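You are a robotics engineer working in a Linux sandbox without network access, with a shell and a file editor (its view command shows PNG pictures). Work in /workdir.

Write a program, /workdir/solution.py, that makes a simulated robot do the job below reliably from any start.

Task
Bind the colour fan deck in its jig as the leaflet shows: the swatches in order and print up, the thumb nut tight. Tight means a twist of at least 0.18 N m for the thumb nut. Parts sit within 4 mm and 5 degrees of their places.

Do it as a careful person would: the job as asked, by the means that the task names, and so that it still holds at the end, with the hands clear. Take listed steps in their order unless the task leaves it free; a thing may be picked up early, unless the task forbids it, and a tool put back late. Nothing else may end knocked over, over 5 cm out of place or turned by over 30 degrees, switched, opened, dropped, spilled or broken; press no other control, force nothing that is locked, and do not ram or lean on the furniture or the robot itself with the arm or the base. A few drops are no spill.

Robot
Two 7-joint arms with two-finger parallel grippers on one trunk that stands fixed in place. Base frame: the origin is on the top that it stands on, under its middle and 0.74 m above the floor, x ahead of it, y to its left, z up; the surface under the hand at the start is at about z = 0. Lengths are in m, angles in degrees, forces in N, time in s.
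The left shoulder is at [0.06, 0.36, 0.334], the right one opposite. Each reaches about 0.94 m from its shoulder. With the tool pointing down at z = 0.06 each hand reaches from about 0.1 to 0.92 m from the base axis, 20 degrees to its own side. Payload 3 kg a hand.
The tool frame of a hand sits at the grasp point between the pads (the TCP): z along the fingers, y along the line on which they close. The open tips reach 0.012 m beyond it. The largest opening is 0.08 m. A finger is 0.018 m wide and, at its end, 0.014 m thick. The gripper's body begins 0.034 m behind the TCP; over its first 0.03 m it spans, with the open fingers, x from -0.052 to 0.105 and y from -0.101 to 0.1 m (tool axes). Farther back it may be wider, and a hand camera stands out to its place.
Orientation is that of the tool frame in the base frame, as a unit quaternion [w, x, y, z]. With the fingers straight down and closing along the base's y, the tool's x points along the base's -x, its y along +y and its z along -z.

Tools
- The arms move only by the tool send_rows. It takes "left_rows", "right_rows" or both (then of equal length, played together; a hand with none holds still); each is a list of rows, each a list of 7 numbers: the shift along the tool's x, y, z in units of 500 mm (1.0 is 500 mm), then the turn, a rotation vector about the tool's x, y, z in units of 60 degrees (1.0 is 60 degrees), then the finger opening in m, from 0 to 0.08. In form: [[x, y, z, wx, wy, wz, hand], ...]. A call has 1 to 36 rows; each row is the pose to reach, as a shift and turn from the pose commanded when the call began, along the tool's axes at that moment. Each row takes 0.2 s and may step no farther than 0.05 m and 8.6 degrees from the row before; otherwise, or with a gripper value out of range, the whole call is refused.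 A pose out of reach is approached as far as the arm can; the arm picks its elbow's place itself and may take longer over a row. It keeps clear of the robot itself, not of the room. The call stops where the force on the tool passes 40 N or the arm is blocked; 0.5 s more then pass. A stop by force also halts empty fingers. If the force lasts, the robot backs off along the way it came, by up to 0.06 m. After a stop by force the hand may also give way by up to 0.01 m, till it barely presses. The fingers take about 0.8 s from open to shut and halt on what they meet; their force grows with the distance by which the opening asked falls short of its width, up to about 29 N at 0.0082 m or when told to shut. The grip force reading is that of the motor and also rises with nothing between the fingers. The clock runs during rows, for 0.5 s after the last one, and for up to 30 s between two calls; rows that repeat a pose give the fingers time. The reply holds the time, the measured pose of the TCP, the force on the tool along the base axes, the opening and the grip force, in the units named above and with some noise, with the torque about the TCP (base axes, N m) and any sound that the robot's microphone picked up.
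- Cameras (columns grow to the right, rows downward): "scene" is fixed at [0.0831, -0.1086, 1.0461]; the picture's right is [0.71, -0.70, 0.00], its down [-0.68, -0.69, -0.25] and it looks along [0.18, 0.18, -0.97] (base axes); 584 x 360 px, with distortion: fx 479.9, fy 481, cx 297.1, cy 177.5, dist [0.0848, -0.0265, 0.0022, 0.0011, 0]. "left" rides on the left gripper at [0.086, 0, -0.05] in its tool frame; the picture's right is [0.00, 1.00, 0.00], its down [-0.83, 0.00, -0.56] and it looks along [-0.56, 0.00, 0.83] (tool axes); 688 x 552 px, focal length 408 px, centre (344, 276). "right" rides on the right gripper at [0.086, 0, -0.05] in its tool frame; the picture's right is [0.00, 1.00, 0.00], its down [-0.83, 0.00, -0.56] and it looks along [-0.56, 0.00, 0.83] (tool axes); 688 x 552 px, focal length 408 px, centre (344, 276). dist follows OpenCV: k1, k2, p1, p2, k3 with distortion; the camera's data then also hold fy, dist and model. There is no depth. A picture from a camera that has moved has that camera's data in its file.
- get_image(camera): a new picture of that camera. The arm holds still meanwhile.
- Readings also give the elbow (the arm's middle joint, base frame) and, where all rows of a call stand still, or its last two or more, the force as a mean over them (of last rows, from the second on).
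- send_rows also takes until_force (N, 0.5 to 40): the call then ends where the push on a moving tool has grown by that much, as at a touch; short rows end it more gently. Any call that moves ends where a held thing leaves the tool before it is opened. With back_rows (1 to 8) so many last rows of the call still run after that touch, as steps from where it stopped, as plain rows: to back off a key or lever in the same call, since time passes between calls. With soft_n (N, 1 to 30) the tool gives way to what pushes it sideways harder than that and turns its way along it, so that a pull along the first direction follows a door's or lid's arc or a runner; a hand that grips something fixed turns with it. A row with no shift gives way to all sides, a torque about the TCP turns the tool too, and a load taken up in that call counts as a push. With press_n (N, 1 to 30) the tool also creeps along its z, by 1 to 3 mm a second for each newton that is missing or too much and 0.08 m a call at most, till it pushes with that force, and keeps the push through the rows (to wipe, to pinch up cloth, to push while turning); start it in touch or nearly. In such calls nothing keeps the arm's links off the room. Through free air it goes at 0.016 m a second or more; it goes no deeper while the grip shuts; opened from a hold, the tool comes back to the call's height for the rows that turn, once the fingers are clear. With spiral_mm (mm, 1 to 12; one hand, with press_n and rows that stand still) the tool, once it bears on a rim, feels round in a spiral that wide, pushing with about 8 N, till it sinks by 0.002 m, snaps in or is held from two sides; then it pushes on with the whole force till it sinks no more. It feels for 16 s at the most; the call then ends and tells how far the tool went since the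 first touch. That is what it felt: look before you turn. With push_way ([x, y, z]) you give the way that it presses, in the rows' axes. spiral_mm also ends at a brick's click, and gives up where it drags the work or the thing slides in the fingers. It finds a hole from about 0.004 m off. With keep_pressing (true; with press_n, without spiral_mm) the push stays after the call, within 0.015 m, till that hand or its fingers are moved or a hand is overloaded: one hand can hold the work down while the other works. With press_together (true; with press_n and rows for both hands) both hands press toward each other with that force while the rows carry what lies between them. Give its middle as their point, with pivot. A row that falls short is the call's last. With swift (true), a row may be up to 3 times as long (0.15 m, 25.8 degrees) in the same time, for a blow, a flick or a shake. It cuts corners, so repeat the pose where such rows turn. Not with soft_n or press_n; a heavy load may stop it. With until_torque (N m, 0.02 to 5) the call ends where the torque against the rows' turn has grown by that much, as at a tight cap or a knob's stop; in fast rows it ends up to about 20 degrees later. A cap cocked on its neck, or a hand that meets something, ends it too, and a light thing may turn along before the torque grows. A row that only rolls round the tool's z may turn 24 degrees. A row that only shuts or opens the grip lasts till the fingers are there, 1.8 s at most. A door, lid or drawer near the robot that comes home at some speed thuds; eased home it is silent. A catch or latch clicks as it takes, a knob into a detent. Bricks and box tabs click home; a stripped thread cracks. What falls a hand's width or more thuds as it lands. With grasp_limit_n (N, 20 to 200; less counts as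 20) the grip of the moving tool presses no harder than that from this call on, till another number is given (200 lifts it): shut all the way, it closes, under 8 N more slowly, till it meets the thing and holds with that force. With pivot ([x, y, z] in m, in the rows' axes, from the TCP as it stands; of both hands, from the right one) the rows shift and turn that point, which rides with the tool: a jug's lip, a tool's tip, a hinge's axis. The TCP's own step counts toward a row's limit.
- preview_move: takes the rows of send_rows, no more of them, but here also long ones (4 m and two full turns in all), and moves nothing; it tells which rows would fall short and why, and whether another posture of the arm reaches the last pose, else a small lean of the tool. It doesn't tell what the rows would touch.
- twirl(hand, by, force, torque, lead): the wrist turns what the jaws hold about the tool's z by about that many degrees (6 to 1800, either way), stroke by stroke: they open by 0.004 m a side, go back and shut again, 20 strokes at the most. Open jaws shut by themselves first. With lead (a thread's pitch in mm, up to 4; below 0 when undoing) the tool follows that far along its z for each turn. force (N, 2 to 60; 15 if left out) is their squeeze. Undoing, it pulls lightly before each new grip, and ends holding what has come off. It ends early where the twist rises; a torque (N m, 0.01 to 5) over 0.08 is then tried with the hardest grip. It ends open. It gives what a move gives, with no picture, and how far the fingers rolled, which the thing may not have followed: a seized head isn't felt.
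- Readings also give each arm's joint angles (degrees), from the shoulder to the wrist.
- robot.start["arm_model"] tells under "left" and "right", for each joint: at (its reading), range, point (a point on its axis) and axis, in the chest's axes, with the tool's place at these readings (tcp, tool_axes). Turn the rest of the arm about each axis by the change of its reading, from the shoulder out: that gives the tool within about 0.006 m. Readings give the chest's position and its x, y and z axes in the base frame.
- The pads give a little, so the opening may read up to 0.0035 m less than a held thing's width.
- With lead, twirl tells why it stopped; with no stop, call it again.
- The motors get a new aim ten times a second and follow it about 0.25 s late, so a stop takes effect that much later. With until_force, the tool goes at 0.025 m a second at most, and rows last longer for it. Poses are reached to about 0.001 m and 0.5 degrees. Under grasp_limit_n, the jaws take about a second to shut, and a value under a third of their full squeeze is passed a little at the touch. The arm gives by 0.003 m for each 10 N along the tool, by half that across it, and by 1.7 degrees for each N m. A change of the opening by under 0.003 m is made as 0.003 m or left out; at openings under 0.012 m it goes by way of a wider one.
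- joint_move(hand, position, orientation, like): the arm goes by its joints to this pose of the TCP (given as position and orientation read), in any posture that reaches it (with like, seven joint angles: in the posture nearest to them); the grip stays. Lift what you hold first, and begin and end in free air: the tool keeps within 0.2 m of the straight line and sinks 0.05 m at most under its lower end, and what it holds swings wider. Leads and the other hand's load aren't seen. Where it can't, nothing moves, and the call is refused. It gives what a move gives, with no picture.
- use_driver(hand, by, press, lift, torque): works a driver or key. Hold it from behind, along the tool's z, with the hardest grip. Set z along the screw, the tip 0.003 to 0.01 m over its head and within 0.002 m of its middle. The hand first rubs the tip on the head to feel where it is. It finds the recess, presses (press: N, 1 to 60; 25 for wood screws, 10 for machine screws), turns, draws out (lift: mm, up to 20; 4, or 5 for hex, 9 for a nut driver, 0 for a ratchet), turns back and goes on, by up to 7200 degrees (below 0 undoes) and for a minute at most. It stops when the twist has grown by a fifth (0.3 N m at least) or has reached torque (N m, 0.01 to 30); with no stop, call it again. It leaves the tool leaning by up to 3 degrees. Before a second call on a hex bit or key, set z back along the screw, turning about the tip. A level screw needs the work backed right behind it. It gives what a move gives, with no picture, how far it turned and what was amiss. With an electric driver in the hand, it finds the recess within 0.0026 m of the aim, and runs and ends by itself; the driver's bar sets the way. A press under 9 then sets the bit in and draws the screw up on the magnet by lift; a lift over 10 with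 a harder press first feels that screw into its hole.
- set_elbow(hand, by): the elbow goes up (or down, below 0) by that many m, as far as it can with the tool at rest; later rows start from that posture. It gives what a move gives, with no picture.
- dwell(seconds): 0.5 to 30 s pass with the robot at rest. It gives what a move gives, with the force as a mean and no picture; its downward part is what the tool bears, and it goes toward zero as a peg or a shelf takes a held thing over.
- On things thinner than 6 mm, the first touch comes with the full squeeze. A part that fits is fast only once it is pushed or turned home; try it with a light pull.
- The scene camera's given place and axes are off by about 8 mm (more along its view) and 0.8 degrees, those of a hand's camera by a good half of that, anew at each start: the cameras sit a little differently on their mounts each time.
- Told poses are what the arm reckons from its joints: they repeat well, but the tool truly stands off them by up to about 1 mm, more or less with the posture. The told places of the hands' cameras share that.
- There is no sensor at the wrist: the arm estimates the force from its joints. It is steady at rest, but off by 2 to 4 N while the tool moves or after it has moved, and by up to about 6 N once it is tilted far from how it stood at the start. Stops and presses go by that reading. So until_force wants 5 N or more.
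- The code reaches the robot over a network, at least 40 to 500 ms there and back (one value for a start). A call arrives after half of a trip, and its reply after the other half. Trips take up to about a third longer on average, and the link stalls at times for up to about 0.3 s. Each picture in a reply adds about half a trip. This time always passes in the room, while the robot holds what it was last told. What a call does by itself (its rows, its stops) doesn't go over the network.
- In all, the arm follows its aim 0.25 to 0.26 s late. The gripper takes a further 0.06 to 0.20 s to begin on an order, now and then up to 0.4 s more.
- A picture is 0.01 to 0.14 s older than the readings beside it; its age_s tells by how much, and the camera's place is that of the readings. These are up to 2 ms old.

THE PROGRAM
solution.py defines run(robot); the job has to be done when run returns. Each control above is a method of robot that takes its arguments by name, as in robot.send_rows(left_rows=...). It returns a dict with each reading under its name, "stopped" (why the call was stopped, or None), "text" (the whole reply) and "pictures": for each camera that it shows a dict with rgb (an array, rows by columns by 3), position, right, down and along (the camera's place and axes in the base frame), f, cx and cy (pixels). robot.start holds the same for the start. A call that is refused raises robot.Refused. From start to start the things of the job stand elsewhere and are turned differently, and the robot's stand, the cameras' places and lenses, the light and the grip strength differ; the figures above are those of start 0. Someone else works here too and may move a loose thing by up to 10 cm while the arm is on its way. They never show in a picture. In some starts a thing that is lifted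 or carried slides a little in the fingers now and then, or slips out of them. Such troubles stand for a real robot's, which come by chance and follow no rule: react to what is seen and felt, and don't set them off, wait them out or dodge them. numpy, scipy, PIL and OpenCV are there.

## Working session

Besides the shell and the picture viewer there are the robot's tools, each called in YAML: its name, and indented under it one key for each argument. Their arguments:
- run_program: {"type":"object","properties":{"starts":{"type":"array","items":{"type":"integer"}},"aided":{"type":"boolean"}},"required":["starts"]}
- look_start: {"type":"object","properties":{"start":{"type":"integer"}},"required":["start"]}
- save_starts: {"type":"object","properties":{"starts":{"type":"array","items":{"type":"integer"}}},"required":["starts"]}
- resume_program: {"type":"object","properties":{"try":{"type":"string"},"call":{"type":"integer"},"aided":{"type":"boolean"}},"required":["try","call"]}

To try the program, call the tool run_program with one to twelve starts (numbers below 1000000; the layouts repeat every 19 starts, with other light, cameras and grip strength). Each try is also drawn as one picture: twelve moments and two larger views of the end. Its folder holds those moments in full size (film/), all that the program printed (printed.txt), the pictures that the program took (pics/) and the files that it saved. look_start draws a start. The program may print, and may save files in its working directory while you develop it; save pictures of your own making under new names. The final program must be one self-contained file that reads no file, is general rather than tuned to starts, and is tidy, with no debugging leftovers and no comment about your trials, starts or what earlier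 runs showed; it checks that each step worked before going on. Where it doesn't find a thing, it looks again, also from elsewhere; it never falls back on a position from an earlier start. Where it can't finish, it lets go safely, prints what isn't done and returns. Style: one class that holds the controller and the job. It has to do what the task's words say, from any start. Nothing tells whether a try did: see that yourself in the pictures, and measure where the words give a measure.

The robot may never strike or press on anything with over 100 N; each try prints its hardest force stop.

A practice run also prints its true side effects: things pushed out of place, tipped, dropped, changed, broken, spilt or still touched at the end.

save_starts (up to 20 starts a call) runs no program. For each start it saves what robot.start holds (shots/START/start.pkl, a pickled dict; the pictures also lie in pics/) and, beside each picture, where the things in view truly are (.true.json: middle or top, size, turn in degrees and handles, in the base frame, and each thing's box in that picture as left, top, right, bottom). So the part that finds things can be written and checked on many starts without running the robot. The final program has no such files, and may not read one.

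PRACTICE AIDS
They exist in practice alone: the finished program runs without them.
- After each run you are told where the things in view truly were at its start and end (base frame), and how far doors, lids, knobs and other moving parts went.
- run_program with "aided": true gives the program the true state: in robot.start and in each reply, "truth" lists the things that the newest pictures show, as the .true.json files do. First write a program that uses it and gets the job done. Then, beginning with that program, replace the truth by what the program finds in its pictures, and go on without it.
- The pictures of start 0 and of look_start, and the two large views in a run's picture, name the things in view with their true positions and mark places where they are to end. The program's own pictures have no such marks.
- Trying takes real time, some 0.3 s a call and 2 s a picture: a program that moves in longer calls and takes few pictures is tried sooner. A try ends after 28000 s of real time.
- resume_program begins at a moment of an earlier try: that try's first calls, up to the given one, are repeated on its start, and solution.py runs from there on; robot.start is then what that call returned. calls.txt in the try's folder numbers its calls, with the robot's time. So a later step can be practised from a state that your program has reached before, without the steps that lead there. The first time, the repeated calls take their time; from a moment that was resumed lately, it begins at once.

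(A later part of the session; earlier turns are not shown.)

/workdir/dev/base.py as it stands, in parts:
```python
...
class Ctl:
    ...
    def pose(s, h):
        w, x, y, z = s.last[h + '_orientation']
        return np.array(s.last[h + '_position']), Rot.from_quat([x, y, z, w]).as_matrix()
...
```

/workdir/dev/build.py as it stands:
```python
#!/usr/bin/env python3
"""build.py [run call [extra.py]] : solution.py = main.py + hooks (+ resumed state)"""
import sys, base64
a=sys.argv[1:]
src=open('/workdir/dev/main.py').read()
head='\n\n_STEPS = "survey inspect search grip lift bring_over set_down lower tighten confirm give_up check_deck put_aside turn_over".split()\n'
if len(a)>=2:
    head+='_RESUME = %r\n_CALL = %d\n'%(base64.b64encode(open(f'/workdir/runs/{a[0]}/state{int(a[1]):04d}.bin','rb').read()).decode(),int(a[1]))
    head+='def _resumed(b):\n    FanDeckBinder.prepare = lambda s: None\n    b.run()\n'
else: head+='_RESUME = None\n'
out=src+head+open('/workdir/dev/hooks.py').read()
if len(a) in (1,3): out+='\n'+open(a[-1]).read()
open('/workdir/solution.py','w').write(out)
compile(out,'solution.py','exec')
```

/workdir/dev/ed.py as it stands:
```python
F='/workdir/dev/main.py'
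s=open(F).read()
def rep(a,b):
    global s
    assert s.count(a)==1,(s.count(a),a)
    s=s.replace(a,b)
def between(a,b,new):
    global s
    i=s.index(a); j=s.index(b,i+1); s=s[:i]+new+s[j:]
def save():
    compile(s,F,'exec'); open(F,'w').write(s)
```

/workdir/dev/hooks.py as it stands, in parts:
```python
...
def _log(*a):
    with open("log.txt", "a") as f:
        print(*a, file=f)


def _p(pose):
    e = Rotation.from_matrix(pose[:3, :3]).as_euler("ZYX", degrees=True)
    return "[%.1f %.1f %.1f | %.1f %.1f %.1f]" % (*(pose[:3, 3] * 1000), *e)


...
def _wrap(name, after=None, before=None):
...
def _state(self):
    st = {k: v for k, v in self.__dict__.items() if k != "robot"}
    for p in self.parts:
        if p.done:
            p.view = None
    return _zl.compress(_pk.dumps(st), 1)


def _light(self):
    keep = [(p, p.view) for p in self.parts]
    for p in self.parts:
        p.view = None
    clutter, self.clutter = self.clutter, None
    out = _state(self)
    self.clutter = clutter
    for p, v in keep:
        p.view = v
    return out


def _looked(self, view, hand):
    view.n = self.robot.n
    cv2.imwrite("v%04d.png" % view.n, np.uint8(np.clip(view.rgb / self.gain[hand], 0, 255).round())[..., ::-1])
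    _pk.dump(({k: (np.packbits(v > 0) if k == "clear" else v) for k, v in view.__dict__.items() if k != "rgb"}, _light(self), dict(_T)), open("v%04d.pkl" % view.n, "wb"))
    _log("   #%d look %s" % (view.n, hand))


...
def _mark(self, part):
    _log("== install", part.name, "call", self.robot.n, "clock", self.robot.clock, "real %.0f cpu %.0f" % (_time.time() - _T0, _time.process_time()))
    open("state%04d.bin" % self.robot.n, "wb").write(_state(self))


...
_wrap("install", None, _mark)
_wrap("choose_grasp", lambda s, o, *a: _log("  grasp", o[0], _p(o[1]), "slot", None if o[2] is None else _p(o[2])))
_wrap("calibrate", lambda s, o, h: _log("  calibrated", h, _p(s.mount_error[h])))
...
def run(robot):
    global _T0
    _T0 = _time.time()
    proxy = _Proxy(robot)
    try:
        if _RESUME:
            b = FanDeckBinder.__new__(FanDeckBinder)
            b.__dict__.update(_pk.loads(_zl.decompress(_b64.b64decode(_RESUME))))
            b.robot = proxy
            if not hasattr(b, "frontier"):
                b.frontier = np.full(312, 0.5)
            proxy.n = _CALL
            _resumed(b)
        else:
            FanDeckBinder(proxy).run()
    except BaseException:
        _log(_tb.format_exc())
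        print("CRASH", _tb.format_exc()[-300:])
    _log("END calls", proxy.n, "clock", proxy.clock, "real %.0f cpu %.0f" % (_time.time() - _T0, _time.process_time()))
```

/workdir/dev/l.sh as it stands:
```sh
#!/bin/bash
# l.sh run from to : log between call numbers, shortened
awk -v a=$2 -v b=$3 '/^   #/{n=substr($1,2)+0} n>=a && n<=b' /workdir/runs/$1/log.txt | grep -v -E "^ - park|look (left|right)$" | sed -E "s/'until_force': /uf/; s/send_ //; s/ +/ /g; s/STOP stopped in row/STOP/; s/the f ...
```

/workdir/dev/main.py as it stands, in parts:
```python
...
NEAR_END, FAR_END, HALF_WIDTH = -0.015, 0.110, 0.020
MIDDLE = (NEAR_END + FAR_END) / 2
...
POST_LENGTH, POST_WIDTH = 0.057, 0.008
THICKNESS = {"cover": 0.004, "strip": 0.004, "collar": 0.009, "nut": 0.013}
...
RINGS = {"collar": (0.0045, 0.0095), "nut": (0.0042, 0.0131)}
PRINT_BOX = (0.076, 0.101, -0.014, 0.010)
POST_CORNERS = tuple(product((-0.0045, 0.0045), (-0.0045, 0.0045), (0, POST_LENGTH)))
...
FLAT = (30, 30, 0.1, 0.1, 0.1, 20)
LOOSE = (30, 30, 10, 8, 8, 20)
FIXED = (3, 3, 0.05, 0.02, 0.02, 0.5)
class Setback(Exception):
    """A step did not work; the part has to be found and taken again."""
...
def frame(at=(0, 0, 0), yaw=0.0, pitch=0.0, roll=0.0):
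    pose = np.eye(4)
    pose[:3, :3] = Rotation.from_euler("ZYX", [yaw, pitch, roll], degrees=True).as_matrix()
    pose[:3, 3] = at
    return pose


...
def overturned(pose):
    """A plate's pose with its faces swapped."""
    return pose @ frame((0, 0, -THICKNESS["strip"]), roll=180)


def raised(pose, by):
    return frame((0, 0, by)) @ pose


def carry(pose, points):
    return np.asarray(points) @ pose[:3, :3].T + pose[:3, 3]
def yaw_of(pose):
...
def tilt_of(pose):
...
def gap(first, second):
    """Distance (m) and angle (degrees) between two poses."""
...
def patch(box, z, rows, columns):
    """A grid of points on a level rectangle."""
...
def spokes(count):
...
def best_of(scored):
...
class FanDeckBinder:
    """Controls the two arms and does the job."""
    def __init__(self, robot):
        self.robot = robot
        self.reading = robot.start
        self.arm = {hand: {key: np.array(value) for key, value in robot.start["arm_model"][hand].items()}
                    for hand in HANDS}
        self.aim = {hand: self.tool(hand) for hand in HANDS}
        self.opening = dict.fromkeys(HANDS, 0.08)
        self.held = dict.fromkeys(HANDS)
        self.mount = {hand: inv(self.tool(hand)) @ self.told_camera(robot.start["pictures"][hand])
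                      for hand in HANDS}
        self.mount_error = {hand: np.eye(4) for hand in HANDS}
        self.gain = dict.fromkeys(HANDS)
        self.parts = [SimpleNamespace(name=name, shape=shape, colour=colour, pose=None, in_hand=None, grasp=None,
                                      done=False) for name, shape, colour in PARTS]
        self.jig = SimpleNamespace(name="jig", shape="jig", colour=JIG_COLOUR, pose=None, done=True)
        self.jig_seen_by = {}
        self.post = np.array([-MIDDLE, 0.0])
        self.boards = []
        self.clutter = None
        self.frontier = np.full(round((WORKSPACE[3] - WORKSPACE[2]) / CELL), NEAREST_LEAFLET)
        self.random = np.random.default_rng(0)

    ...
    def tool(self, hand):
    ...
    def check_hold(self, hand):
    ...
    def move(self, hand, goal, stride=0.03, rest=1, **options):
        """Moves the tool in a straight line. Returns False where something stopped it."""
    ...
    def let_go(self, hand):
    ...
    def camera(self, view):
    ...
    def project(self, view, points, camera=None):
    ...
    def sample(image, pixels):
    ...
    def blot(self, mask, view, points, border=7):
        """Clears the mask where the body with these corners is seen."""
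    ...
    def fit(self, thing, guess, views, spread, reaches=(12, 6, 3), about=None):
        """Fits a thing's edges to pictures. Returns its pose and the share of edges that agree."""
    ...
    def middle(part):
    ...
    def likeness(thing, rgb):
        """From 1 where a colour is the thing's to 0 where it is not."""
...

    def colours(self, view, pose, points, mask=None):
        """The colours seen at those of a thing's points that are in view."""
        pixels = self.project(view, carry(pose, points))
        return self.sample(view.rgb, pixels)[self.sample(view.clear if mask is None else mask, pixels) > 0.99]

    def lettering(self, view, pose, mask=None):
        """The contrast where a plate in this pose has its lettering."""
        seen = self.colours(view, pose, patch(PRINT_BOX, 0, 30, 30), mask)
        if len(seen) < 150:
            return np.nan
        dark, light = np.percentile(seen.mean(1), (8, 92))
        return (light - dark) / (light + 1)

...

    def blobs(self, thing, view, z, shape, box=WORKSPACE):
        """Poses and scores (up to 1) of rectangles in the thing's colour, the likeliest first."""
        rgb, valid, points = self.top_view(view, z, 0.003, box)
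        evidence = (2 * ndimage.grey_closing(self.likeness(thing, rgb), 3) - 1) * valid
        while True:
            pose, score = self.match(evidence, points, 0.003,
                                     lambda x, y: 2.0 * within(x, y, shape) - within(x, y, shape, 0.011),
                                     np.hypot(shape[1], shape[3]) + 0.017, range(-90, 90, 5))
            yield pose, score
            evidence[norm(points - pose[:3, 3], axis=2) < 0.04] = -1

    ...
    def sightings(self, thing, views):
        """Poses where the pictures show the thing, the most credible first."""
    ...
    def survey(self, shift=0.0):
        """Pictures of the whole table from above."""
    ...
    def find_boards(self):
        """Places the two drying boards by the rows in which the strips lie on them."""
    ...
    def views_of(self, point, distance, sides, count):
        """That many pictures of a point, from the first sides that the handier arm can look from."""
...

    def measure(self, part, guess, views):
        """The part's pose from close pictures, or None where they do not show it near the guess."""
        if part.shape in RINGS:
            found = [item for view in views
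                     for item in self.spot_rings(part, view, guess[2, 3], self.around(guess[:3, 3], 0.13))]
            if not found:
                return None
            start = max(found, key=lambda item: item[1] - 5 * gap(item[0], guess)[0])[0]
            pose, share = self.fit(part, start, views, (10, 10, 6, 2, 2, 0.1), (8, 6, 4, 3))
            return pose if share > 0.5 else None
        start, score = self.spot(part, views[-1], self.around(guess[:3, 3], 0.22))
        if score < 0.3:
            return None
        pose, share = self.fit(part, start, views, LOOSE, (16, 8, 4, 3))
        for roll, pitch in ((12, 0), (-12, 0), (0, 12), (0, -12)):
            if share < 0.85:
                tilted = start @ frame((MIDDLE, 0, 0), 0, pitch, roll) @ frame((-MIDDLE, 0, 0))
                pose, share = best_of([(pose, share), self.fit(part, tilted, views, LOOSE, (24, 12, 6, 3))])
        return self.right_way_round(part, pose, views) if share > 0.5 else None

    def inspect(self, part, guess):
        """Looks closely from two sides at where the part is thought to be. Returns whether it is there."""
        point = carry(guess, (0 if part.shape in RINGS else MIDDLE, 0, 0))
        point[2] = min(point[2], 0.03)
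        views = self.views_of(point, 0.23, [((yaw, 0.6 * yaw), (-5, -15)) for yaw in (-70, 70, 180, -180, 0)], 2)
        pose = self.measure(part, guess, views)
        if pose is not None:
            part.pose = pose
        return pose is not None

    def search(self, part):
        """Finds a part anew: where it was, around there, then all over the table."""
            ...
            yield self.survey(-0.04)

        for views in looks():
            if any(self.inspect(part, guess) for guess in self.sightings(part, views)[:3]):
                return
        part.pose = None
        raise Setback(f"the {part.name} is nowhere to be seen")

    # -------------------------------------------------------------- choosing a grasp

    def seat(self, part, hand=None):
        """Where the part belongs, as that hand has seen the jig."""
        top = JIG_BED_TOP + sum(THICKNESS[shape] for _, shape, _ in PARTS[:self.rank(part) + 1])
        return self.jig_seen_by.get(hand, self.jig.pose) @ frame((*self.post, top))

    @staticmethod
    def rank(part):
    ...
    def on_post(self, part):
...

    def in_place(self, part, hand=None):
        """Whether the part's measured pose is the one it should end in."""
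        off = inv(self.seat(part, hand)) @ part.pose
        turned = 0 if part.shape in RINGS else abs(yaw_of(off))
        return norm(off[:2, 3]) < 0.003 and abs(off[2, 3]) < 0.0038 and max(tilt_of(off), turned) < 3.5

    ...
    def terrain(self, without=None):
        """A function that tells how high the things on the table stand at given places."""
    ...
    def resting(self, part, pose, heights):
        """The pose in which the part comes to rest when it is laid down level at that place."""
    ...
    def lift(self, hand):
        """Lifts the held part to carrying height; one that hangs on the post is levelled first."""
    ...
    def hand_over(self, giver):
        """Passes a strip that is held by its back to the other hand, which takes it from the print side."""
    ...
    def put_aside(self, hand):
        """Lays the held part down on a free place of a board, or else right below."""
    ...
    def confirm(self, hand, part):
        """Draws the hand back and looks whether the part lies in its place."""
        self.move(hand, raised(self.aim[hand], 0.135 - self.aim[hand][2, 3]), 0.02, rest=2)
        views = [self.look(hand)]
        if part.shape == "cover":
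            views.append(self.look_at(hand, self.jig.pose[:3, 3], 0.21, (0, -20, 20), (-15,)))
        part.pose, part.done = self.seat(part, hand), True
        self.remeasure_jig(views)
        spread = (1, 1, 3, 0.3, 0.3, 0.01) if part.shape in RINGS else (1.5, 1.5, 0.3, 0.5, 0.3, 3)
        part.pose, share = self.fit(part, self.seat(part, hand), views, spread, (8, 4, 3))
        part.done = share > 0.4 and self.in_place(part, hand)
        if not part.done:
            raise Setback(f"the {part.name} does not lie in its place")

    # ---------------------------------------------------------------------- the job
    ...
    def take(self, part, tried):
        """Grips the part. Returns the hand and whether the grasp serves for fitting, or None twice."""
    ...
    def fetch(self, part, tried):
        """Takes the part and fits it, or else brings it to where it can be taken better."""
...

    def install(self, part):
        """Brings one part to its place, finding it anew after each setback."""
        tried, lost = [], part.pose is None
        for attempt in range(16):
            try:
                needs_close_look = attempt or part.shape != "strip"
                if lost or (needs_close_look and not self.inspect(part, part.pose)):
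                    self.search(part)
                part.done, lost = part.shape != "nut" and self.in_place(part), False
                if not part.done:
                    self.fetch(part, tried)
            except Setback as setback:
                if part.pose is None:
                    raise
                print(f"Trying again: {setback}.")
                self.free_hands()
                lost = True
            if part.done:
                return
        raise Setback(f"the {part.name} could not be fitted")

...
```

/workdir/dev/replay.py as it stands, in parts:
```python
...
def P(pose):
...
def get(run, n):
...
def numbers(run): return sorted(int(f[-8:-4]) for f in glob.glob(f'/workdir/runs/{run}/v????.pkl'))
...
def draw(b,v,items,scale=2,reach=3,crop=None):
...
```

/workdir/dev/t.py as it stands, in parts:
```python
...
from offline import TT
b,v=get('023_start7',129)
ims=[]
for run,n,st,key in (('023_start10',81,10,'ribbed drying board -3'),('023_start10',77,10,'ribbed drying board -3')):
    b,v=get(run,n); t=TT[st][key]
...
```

```bash
cd /workdir/dev; cat > t_print.py <<'E'
from replay import *
import collections
def detail(b,view,pose,box):
    px=b.project(view,carry(pose,patch(box,0,int((box[1]-box[0])/0.0005),int((box[3]-box[2])/0.0005)))).reshape(int((box[1]-box[0])/0.0005),-1,2)
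    ok=b.sample(view.clear,px)>0.99
    if ok.mean()<0.7: return None
    light=ndimage.gaussian_filter(np.log(b.sample(view.rgb,px).mean(2)+20),1.0)
    r=abs(light-ndimage.median_filter(light,(15,5)))
    return np.percentile(r[ok],85)
R=collections.defaultdict(list)
for run in ('023_start17','023_start1','017_start3','017_start4','023_start7'):
    for n in numbers(run)[16::2]:
        b,v=get(run,n)
        for p in b.parts[1:10]:
            if p.done or p.pose is None or b.held[v.hand] is p or abs(p.pose[2,3]-.018)>.003: continue
            d=b.middle(p)-b.camera(v)[:3,3]
            if norm(d)>0.3 or -d[2]/norm(d)<0.55: continue
            a=detail(b,v,p.pose,(0.045,0.103,-0.014,0.014)); c=detail(b,v,p.pose,(-0.012,0.016,0.007,0.017))
            if a is not None and c is not None and b.fit(p,p.pose,[v],FLAT,(6,3))[1]>0.85: R[p.name].append((a,c))
for k,x in R.items():
    x=np.array(x); print(k,len(x),np.percentile(x[:,0],(0,10,50,100)),np.percentile(x[:,1],(10,50,90,100)))
E
python3 t_print.py; grep -n "left the tool" ../runs/011_start0/log.txt ../runs/013_start*/log.txt ../runs/017_start*/log.txt | cut -c1-60
```

```text
yellow swatch 3 [0.128 0.141 0.194 0.207] [0.002 0.003 0.004 0.004]
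green swatch 7 [0.212 0.216 0.278 0.31 ] [0.003 0.005 0.006 0.006]
purple swatch 6 [0.242 0.253 0.267 0.299] [0.004 0.006 0.015 0.019]
front cover 17 [0.059 0.061 0.117 0.168] [0.002 0.003 0.005 0.006]
blue swatch 10 [0.192 0.209 0.295 0.307] [0.003 0.005 0.007 0.007]
red swatch 17 [0.172 0.183 0.255 0.262] [0.003 0.004 0.006 0.008]
teal swatch 4 [0.205 0.208 0.219 0.231] [0.005 0.007 0.009 0.01 ]
pink swatch 1 [0.183 0.183 0.183 0.183] [0.005 0.005 0.005 0.005]
orange swatch 3 [0.083 0.092 0.129 0.16 ] [0.004 0.006 0.006 0.007]
../runs/011_start0/log.txt:254:   #107 140s send_ r  at [354
../runs/011_start0/log.txt:484:   #238 314s send_ r  at [325
../runs/013_start0/log.txt:304:   #138 196s joint l  at [ 30
../runs/013_start4/log.txt:355:   #168 272s joint r  at [233
../runs/017_start1/log.txt:594:   #327 498s send_ l  at [213
../runs/017_start3/log.txt:549:   #272 504s joint l  at [350
```

```bash
cd /workdir/dev; python3 - <<'E'
from ed import *
rep("PRINT_BOX = (0.076, 0.101, -0.014, 0.010)","PRINT_BOX = (0.072, 0.103, -0.014, 0.014)")
rep("done=False) for name","lettering=0.06, done=False) for name")
between('''    def lettering(self, view, pose, mask=None):''','''    def blobs(''','''    def facing(self, view, pose):
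        """The plate's pose with the face toward the camera on top, and how squarely its own top is seen."""
        eye = (inv(pose) @ self.camera(view))[:3, 3] - (MIDDLE, 0, 0)
        return pose if eye[2] > 0 else overturned(pose), eye[2] / norm(eye)

    def lettering(self, view, pose, mask):
        """The contrast of fine strokes where a plate in this pose has its lettering; NaN if out of sight."""
        pose, squareness = self.facing(view, pose)
        pixels = self.project(view, carry(pose, patch(PRINT_BOX, 0, 62, 56))).reshape(62, 56, 2)
        shown = self.sample(mask, pixels) > 0.99
        if shown.mean() < 0.2 or abs(squareness) < 0.3:
            return np.nan
        light = ndimage.gaussian_filter(np.log(self.sample(view.rgb, pixels).mean(2) + 20), 1)
        return np.percentile(abs(light - ndimage.median_filter(light, (15, 5)))[shown], 85)

    def print_on_top(self, part, pose, views):
        """Whether the pictures agree that the plate's print is where this pose has it."""
        votes = 0.0
        for view in views:
            contrast = self.lettering(view, pose, view.clear)
            if np.isfinite(contrast):
                part.lettering = max(part.lettering, min(contrast, 0.2))
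                votes += self.facing(view, pose)[1] * np.sign(contrast - 0.3 * part.lettering)
        return votes >= 0

    def right_way_round(self, part, pose, views):
        """Of a plate's pose and the one turned end for end, the one with the hole or post in place."""
        trials = (pose, pose @ frame((2 * MIDDLE, 0, 0), 180))

        def post(trial, view):
            mask = view.clear.copy()
            for either in trials:
                self.blot(mask, view, carry(either, POST_CORNERS))
            axis = carry(trial, np.linspace((0, 0, 0.02), (0, 0, POST_LENGTH - 0.003), 18))
            aside = np.cross(trial[:3, 2], axis[0] - self.camera(view)[:3, 3])
            left, middle, right = (self.sample(view.rgb, self.project(view, axis + side * aside / norm(aside)))
                                   for side in (-0.007, 0, 0.007))
            ridge = np.median(np.minimum(norm(middle - left, axis=1), norm(middle - right, axis=1)))
            return np.nan_to_num(self.lettering(view, trial, mask) - 0.1) + min(ridge, 50) / 400

        def hole(trial, view):
            trial = self.facing(view, trial)[0]
            inside, around = (self.colours(view, trial, spokes(16) * radius) for radius in (0.0022, 0.009))
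            if len(around) < 16:
                return 0.0
            face = np.median(around, 0)
            return np.percentile(norm(inside - face, axis=1), 25) - np.percentile(norm(around - face, axis=1), 85)

        evidence = post if part.shape == "cover" else hole
        return max(trials, key=lambda trial: sum(evidence(trial, view) for view in views))

''')
rep('''    def colours(self, view, pose, points, mask=None):''','''    def colours(self, view, pose, points):''')
rep("self.sample(view.clear if mask is None else mask, pixels) > 0.99]","self.sample(view.clear, pixels) > 0.99]")
rep('''    def measure(self, part, guess, views):''','''    def silhouette(self, part, start, views):
        """The pose, however tilted, in which a plate best covers its colour in the pictures."""
        maps = [(2 * ndimage.grey_closing(self.likeness(part, view.rgb), 7) - 1) * view.clear for view in views]
        face = patch((NEAR_END - MIDDLE, FAR_END - MIDDLE, -HALF_WIDTH, HALF_WIDTH), 0, 24, 8) * (0.96, 0.88, 0)
        spread = np.array([0.02, 0.02, 0.015, 12, 25, 60])
        trials = self.random.normal((*carry(start, (MIDDLE, 0, 0.008)), yaw_of(start), 0, 0), spread, (6000, 6))
        for shrink in 0.5 * 0.72 ** np.arange(12):
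            turns = Rotation.from_euler("ZYX", trials[:, 3:], degrees=True).as_matrix()
            points, score = trials[:, None, :3] + face @ turns.mT, 0
            for view, evidence in zip(views, maps):
                sight = trials[:, :3] - self.camera(view)[:3, 3]
                far = norm(sight, axis=1)
                area = (abs((turns[:, :, 2] * sight).sum(1)) / far + 0.1) / far ** 2
                score += area * self.sample(evidence, self.project(view, points)).mean(1)
            best = trials[np.argsort(-score)[:60]]
            trials = np.r_[best, self.random.normal(np.repeat(best, 25, 0), shrink * spread)]
        return frame(best[0, :3], *best[0, 3:]) @ frame((-MIDDLE, 0, THICKNESS[part.shape] / 2))

    def measure(self, part, guess, views):''')
between('''        if score < 0.3:
            return None
        pose, share = self.fit(part, start, views, LOOSE''','''    def inspect(''','''        if score < 0.05:
            return None
        pose, share = self.fit(part, start, views, LOOSE, (16, 8, 4, 3))
        if share < 0.9:
            tilted = self.silhouette(part, start, views)
            pose, share = best_of([(pose, share), self.fit(part, tilted, views, LOOSE, (16, 8, 4, 3))])
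        if share < 0.5:
            return None
        pose = pose if pose[2, 2] > 0 else overturned(pose)
        upper, under = (self.right_way_round(part, side, views) for side in (pose, overturned(pose)))
        return upper if self.print_on_top(part, upper, views) else under

''')
between('''        views = self.views_of(point, 0.23''','''    # -------------------------------------------------------------- choosing''','''        sides = [((yaw, 0.6 * yaw), leans) for leans in ((-5, -15), (15, -50)) for yaw in (-70, 70, 180, -180, 0)]
        views = self.views_of(point, 0.23, sides, 2)
        pose = self.measure(part, guess, views)
        if pose is not None:
            part.pose = pose
        for other in self.parts:
            if other.shape == "strip" and other is not part and not other.done and other.pose is not None:
                if norm(self.middle(other) - point) < 0.11:
                    seen, share = self.fit(other, other.pose, views, LOOSE, (30, 16, 8, 4, 3))
                    other.pose = seen if share > 0.65 else other.pose
        return pose is not None

    def search(self, part):
        """Finds a part anew: where it was, around there, then all over the table."""
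        def guesses():
            if part.pose is not None:
                with suppress(OutOfReach):
                    views = self.views_of(self.middle(part) * (1, 1, 0), 0.38, [((0, -40, 40), (-34, -20))], 1)
                    yield from self.sightings(part, views)[:2]
                yield part.pose
            for shift in (0.03, -0.04):
                yield from self.sightings(part, self.survey(shift))[:3]

        for guess in guesses():
            with suppress(OutOfReach):
                if self.inspect(part, guess):
                    return
        part.pose = None
        raise Setback(f"the {part.name} is nowhere to be seen")

''')
rep('''            part.pose = pose
            if clearance is None:
                break
''','''            if clearance and not self.print_on_top(part, pose, views[:part.shape == "strip"]):
                raise Setback(f"the {part.name} lies the other way up")
            part.pose = pose
            if clearance is None:
                break
''')
rep('''            if clearance and not self.print_on_top(part, pose, views[:part.shape == "strip"]):''','''            if clearance and part.shape == "strip" and not self.print_on_top(part, pose, views):''')
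rep('''                if not part.done:
                    self.fetch(part, tried)
''','''                if attempt and not part.done and self.mend_stack(part):
                    continue
                if not part.done:
                    self.fetch(part, tried)
''')
rep('''    def install(self, part):''','''    def mend_stack(self, part):
        """Refits the part below this one if it has been knocked out of its place. Returns whether it had."""
        below = self.parts[self.rank(part) - 1]
        if part.shape == "cover" or self.on_post(part) or not self.disturbed:
            return False
        self.disturbed = False
        if not self.inspect(below, self.seat(below)) or self.in_place(below):
            below.pose = self.seat(below)
            return False
        below.done, self.disturbed = False, True
        self.mend_stack(below)
        self.install(below)
        return True

    def install(self, part):''')
rep('''                if attempt and not part.done and self.mend_stack(part):
                    continue
                if not part.done:
                    self.fetch(part, tried)
''','''                if not part.done and not (attempt and self.mend_stack(part)):
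                    self.fetch(part, tried)
''')
rep('''        if part.shape == "cover" or self.on_post(part) or not self.disturbed:
            return False
        self.disturbed = False
''','''        if part.shape == "cover" or self.on_post(part):
            return False
''')
rep("below.done, self.disturbed = False, True","below.done = False")
save()
h=open('hooks.py').read()
h=h.replace('''    for p in self.parts:
        if p.done:
            p.view = None
''','')
i=h.index('def _light'); j=h.index('def _looked')
h=h[:i]+'_light = _state\n\n\n'+h[j:]
h=h.replace('''_log("  grasp", o[0], _p(o[1]), "slot", None if o[2] is None else _p(o[2])))''','''_log("  grasp", o and (o[0], _p(o[1].pose), "crowd %.1f" % o[1].crowding, "direct" if o[2] else "REGRASP")))
_wrap("choose_shift", lambda s, o, p: _log("  shift", (o * 1000).round(), "of", _p(p.pose)))
_wrap("inspect", lambda s, o, p, g: _log("  INSPECTED", p.name, o and _p(p.pose), "view", s.robot.n))''')
open('hooks.py','w').write(h)
s=open('build.py').read().replace('bring_over set_down lower tighten confirm give_up check_deck put_aside turn_over','bring_over lower tighten confirm put_aside hand_over drag')
open('build.py','w').write(s)
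E
cat > t.py <<'E'
from replay import *
import time
run='023_start7'; N=numbers(run); print(N[-12:])
L=open(f'/workdir/runs/{run}/log.txt').read()
import re
pairs=[tuple(map(int,m)) for m in re.findall(r'fit purple swatch v\[(\d+), (\d+)\].*\n  grasp',L)]
print(pairs); ims=[]
for pr in pairs[::2]:
    b,_=get(run,pr[1]); V=views(run,*pr)
    for p in b.parts: p.lettering=0.06
    out=[]
    for p in b.parts[:2]:
        t=time.time(); pose=b.measure(p,p.pose,V); print(pr,p.name,pose is not None and P(pose),'%.1fs'%(time.time()-t),[round(b.lettering(v,pose,v.clear),3) for v in V] if pose is not None else '')
        if pose is not None: out.append((p,pose))
    ims+=[cv2.resize(draw(b,v,out,crop=300),None,fx=.5,fy=.5) for v in V]
cv2.imwrite('/tmp/a.png',np.vstack([np.hstack(ims[i:i+4]) for i in (0,4)]))
E
python3 t.py
```

```text
[270, 272, 281, 284, 287, 291, 293, 299, 302, 305, 309, 311]
[(132, 135), (150, 153), (174, 177), (198, 201), (217, 220), (241, 244), (260, 263), (284, 287), (302, 305)]
(132, 135) back cover [286.7 -79.9 22.7 | -0.5 0.5 5.7] 1.0s [np.float32(0.288), np.float32(0.301)]
(132, 135) purple swatch [311.9 -27.3 10.5 | 6.5 1.4 -12.1] 0.1s [np.float32(0.331), np.float32(0.343)]
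(174, 177) back cover [285.9 -57.9 35.5 | -17.1 0.0 -119.0] 0.8s [nan, np.float32(0.017)]
(174, 177) purple swatch [312.5 -28.6 10.1 | 7.5 0.2 -17.9] 1.2s [np.float32(0.335), np.float32(0.346)]
(217, 220) back cover [283.6 -59.5 35.6 | -15.8 0.1 -118.8] 0.9s [nan, np.float32(0.015)]
(217, 220) purple swatch [312.9 -29.7 10.4 | 8.1 0.3 -18.1] 1.3s [np.float32(0.338), np.float32(0.348)]
(260, 263) back cover [282.6 -59.6 35.6 | -15.5 0.2 -119.3] 0.9s [nan, np.float32(0.015)]
(260, 263) purple swatch [313.3 -30.7 10.5 | 8.6 0.1 -18.6] 1.3s [np.float32(0.335), np.float32(0.347)]
(302, 305) back cover [282.6 -59.6 35.6 | -15.5 0.2 -119.4] 0.9s [nan, np.float32(0.014)]
(302, 305) purple swatch [313.3 -30.6 10.4 | 8.6 0.1 -18.8] 1.3s [np.float32(0.334), np.float32(0.344)]
```

View /tmp/a.png

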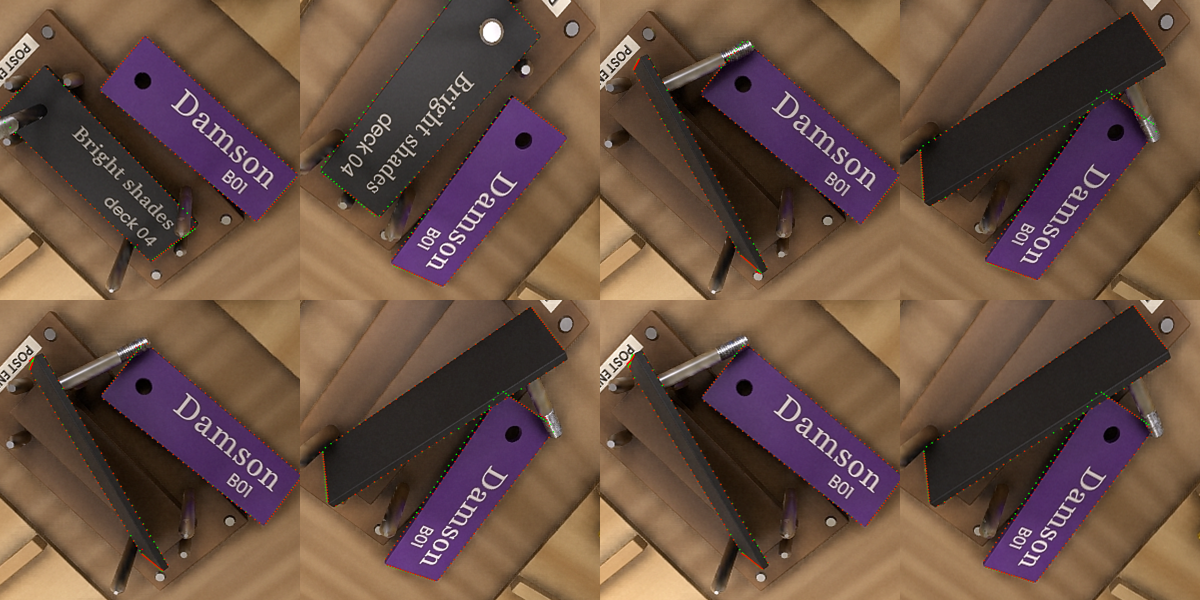

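```bash
cd /workdir/dev; python3 - <<'E'
from ed import *
rep('''        if share < 0.5:
            return None
        pose = pose if pose[2, 2] > 0 else overturned(pose)
''','''        if share < 0.5:
            return None
        pose = pose if pose[2, 2] > 0 else overturned(pose)
        if tilt_of(pose) < 12:
            level, agreeing = self.fit(part, frame(pose[:3, 3], yaw_of(pose)), views, LEVEL, (8, 4, 3))
            pose = level if agreeing > share - 0.06 else pose
''')
rep("LOOSE = (","LEVEL = (30, 30, 10, 0.02, 0.02, 20)\nLOOSE = (")
save()
h=open('hooks.py').read()
h=h.replace('''            if not hasattr(b, "frontier"):
                b.frontier = np.full(312, 0.5)
''','''            if not hasattr(b, "boards"):
                b.boards = []
                b.find_boards()
                for p in b.parts:
                    p.lettering = 0.06
''')
open('hooks.py','w').write(h)
E
cat > x_flip.py <<'E'
_fetch = FanDeckBinder.fetch
_flipped = set()
def _f(self, part, tried):
    if part.name.startswith("blue") and part.name not in _flipped:
        _flipped.add(part.name)
        hand, direct = self.take(part, tried)
        self.lift(hand)
        part.in_hand = overturned(part.in_hand); self.check_hold(hand)
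        _log("INJECT flip")
        return self.put_aside(self.hand_over(hand))
    if part.name.startswith("teal"):
        raise self.robot.Refused("test over")
    return _fetch(self, part, tried)
FanDeckBinder.fetch = _f
E
python3 t.py | head -4; ./build.py 023_start7 112 x_flip.py
```

```text
[270, 272, 281, 284, 287, 291, 293, 299, 302, 305, 309, 311]
[(132, 135), (150, 153), (174, 177), (198, 201), (217, 220), (241, 244), (260, 263), (284, 287), (302, 305)]
(132, 135) back cover [286.7 -79.9 22.7 | -0.5 0.5 5.7] 0.9s [np.float32(0.288), np.float32(0.301)]
(132, 135) purple swatch [311.9 -27.3 10.5 | 6.5 1.4 -12.1] 0.1s [np.float32(0.331), np.float32(0.343)]
```

resume_program:
  try: "023_start7"
  call: 112
  aided: true

```text
start 7: the program ran to its end; ended at 572 s after 228 calls; force stops 0; side effects: none; picture: runs/026_start7/film.png
truly, at the start (base frame, m): back cover middle [0.464, -0.115, 0.038], turned 125.0 degrees; purple swatch middle [0.404, 0.157, 0.016], turned -82.0 degrees; blue swatch middle [0.296, -0.261, 0.016], turned -93.0 degrees; teal swatch middle [0.235, 0.209, 0.016], turned 98.0 degrees; green swatch middle [0.456, -0.268, 0.016], turned -93.0 degrees; yellow swatch middle [0.256, 0.06, 0.016], turned -82.0 degrees; orange swatch middle [0.394, 0.231, 0.016], turned -82.0 degrees; red swatch middle [0.293, -0.336, 0.016], turned 87.0 degrees; pink swatch middle [0.246, 0.135, 0.016], turned -82.0 degrees; front cover middle [0.46, -0.193, 0.016], turned -93.0 degrees; spacer collar middle [0.437, 0.05, 0.01], turned 142.0 degrees; leaflet middle [0.644, -0.051, 0.133], turned -90.0 degrees; ribbed drying board middle [0.325, 0.146, 0.007], turned -82.0 degrees; ribbed drying board middle [0.376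, -0.265, 0.007], turned -93.0 degrees; sign arch middle [0.479, -0.52, 0.048], turned -90.0 degrees; orange tester pot middle [0.404, -0.441, 0.026], turned -120.0 degrees
truly, at the end (base frame, m): back cover middle [0.335, -0.08, 0.049], turned -90.0 degrees; purple swatch middle [0.334, -0.08, 0.024], turned -90.0 degrees; blue swatch middle [0.334, -0.08, 0.028], turned -90.0 degrees; teal swatch middle [0.235, 0.209, 0.016], turned 98.0 degrees; green swatch middle [0.456, -0.268, 0.016], turned -93.0 degrees; yellow swatch middle [0.256, 0.06, 0.016], turned -82.0 degrees; orange swatch middle [0.394, 0.231, 0.016], turned -82.0 degrees; red swatch middle [0.293, -0.336, 0.016], turned 87.0 degrees; pink swatch middle [0.246, 0.135, 0.016], turned -82.0 degrees; front cover middle [0.46, -0.193, 0.016], turned -93.0 degrees; spacer collar middle [0.437, 0.05, 0.01], turned 142.0 degrees
Trying again: the purple swatch is not between the fingers.
Trying again: the purple swatch is not between the fingers.
Trying again: the blue swatch is not between the fingers.
Stopped: test over. Not done: teal swatch, green swatch, yellow swatch, orange swatch, red swatch, pink swatch, front cover, spacer collar, thumb nut
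```

```bash
cd /workdir/dev; cat > s.sh <<'E'
#!/bin/bash
# s.sh run [from to width] : the events of a run
/workdir/dev/l.sh $1 ${2:-0} ${3:-99999} ${4:-170} | grep -E "STOP|REFUSED|SETBACK|== |preview|grasp|shift|INSPECTED|INJECT|hand_over|put_aside|Error|line [0-9]+|END|SKIP" | sed -E 's/ clock.*//; s/\(left hand\)|\(right hand\)//; s/; the commanded.*//; s/ op 0.* STOP/ STOP/'
E
chmod +x s.sh; ./s.sh 026_start7
```

```text
== install purple call 112
 grasp ('left', '[42.0 0.0 5.0 | 180.0 0.0 180.0]', 'crowd 0.0', 'direct')
 #125 219s joint l at [350.3 -44. 116.9] F [1.3, -0.7, -0.8] STOP stopped : the held thing left the tool
SETBACK in bring_over the purple is not between the fingers
 INSPECTED purple [305.7 -17.5 4.0 | 3.0 -0.0 -0.0] view 135
 INSPECTED back cover [286.3 -78.4 21.9 | -0.7 0.0 -0.0] view 141
 grasp None
 shift [13. 15. 0.] of [305.7 -16.7 4.0 | 3.0 -0.2 -2.6]
 #146 255s l {uf5} at [351.9 -11.2 18.4] F [-0.1, 0.7, 1.6] STOP 6 : FORCE
 INSPECTED purple [316.8 -6.2 3.7 | 3.0 -0.0 0.0] view 155
 INSPECTED back cover [286.3 -78.9 22.2 | -0.6 0.0 -0.0] view 161
 grasp ('left', '[100.0 0.0 8.6 | 180.0 0.0 180.0]', 'crowd 1.3', 'REGRASP')
 - put_aside left call 173
 INSPECTED purple [368.6 77.0 17.9 | 8.3 -0.0 0.0] view 192
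 INSPECTED back cover [286.3 -78.8 22.1 | -0.7 0.0 -0.0] view 201
 grasp ('left', '[42.0 0.0 5.0 | 180.0 0.0 180.0]', 'crowd 0.0', 'direct')
 #213 368s l at [409.3 82.8 115. ] F [1.9, -0.3, -0.7] STOP 4 : the held thing left the tool
SETBACK in lift the purple is not between the fingers
 INSPECTED purple [369.6 75.2 18.0 | 9.1 -0.0 0.0] view 226
 INSPECTED back cover [286.4 -79.9 22.2 | -0.3 0.1 5.0] view 235
== install back cover call 235
 INSPECTED back cover [286.3 -79.8 22.1 | 0.0 0.0 -0.0] view 241
 INSPECTED purple [369.5 75.2 17.9 | 9.1 -0.0 0.0] view 250
 INSPECTED back cover [286.3 -78.9 22.1 | -0.6 0.0 -0.0] view 259
 grasp ('left', '[42.0 0.0 5.0 | 180.0 0.0 180.0]', 'crowd 0.0', 'direct')
== install blue call 284
 grasp ('left', '[42.0 0.0 5.0 | 180.0 0.0 180.0]', 'crowd 0.0', 'direct')
 #297 507s l at [ 289.7 -260.3 116.3] F [1.0, 0.1, 0.2] STOP 4 : the held thing left the tool
SETBACK in lift the blue is not between the fingers
 INSPECTED blue [244.3 -254.6 18.0 | -4.2 -0.0 0.0] view 307
 INSPECTED purple [285.9 -79.2 26.3 | -0.2 -0.0 -0.0] view 313
 grasp ('left', '[42.0 0.0 5.0 | 180.0 0.0 180.0]', 'crowd 0.0', 'direct')
== install teal call 338
END calls 340
```

```bash
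cd /workdir/dev; ./l.sh 026_start7 229 236 | grep "fit back"; ./l.sh 026_start7 142 150 | cut -c1-150; python3 - <<'E'
from ed import *
rep('''        if tilt_of(pose) < 12:
            level, agreeing = self.fit(part, frame(pose[:3, 3], yaw_of(pose)), views, LEVEL, (8, 4, 3))
            pose = level if agreeing > share - 0.06 else pose
''','''        lying = self.resting(part, pose, self.terrain(part))
        if gap(pose, lying)[0] < 0.004 and gap(pose, lying)[1] < 12:
            # Shadows look like the dark cover, so what it lies on tells its tilt better.
            lying, agreeing = self.fit(part, lying, views, UNTILTED, (8, 4, 3))
            pose = lying if agreeing > share - (0.15 if part.shape == "cover" else 0.03) else pose
''')
rep("LEVEL = (","UNTILTED = (")
rep('''    def in_place(self, part, hand=None):''','''    def in_place(self, part, hand=None, tilt=3.5):''')
rep("max(tilt_of(off), turned) < 3.5","tilt_of(off) < tilt and turned < 3.5")
rep("or self.in_place(below):","or self.in_place(below, tilt=8):")
save()
E
cat > x_fault.py <<'E'
_bring, _install, _hit = FanDeckBinder.bring_to_jig, FanDeckBinder.install, set()
_KINDS = {"cover": 1.0, "strip": 0.6, "collar": 1.0, "nut": 1.0}
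_rng = []
def _b(self, hand):
    part = self.held[hand]
    if not _rng:
        _rng.append(np.random.default_rng(int(self.robot.start["pictures"]["scene"]["rgb"].sum())))
    r = _rng[0]
    if part.name in _hit or r.random() > _KINDS[part.shape]:
        _hit.add(part.name)
        return _bring(self, hand)
    _hit.add(part.name)
    if part.shape == "strip" and "flip" not in _hit:
        _hit.add("flip")
        part.in_hand = overturned(part.in_hand); self.check_hold(hand)
        _log("INJECT flip")
        self.put_aside(self.hand_over(hand))
        raise Setback("flipped")
    first = self.tool(hand)
    _bring(self, hand)
    back = r.choice([r.uniform(0, 1), r.uniform(0, 0.4)])
    pose = frame((first - self.aim[hand])[:3, 3] * back * (1, 1, 0)) @ self.aim[hand]
    tilt = r.choice([0, 1]) * r.uniform(-1, 1, 2) * (15, 25)
    pose = raised(pose, abs(tilt[1]) * 0.001) @ frame((0, 0, 0), r.normal(0, 25), tilt[1], tilt[0])
    self.move(hand, pose, 0.02)
    _log("INJECT drop", part.name, _p(part.pose))
    open("state%04d.bin" % (self.robot.n + 1), "wb").write(b"")
    self.let_go(hand)
    open("state%04d.bin" % self.robot.n, "wb").write(_state(self))
    raise Setback("dropped")
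def _i(self, part):
    global PARTS
    try:
        _install(self, part)
    except Setback:
        if part.shape != "strip" or (part.pose is not None and self.on_post(part)):
            raise
        _log("SKIP", part.name)
        PARTS = tuple(p for p in PARTS if p[0] != part.name)
FanDeckBinder.bring_to_jig, FanDeckBinder.install = _b, _i
print = lambda *a: _log(*a)
E
./build.py x_fault.py
```

```text
 fit back cover v[232, 235] [286.5 -79.7 23.1 | -0.5 0.7 5.1] share 0.75 moved 5.6 mm 5.2 deg T [ -1. 0.1 -28.5]
 fit back cover v[232, 235] [286.4 -79.9 22.2 | -0.3 0.1 5.0] share 0.76 moved 3.7 mm 2.8 deg T [ -1.1 0. -28.9]
 fit back cover v[232, 235] [286.5 -79.0 22.0 | -0.5 0.0 -0.0] share 0.65 moved 0.9 mm 0.2 deg T [ -1. 0.6 -29. ]
 #142 246s joint l at [350.9 -11.2 129.9] F [0.6, -1.0, 2.2] op 0.0798 g 0 
 #144 248s l at [351.2 -11.3 130.1] F [0.8, -1.0, 2.4] op 0.0000 g 19 
 #145 253s l {uf8} at [351.7 -11.3 25.6] F [0.7, -0.1, -0.2] op 0.0000 g 19 
 #146 255s l {uf5} at [351.9 -11.2 18.4] F [-0.1, 0.7, 1.6] op 0.0000 g 19 STOP 6 (left hand): FORCE
 #147 258s l {'press_n': 6, 'push_way': [0.25881904510252096, 1.3877787807814457e-17, 0.9659258262890681]} at [364.9 3.7 18.1] F [0.2, -0.7, 4.7] op 0
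 TEXT left joints allow a turn about the tool's z of: [360.0, -290.0] [-0.12, -0.02, 0.04]
 #148 260s l at [364.9 4. 36.6] F [0.9, -0.4, 2.3] op 0.0000 g 19 
 #149 262s l at [364.7 4.2 114.4] F [1.2, -0.3, 0.2] op 0.0000 g 19 
 - inspect purple call 149
 #150 263s joint l at [349. -4.1 159.7] F [-0.1, 1.6, 0.2] op 0.0000 g 19 
```

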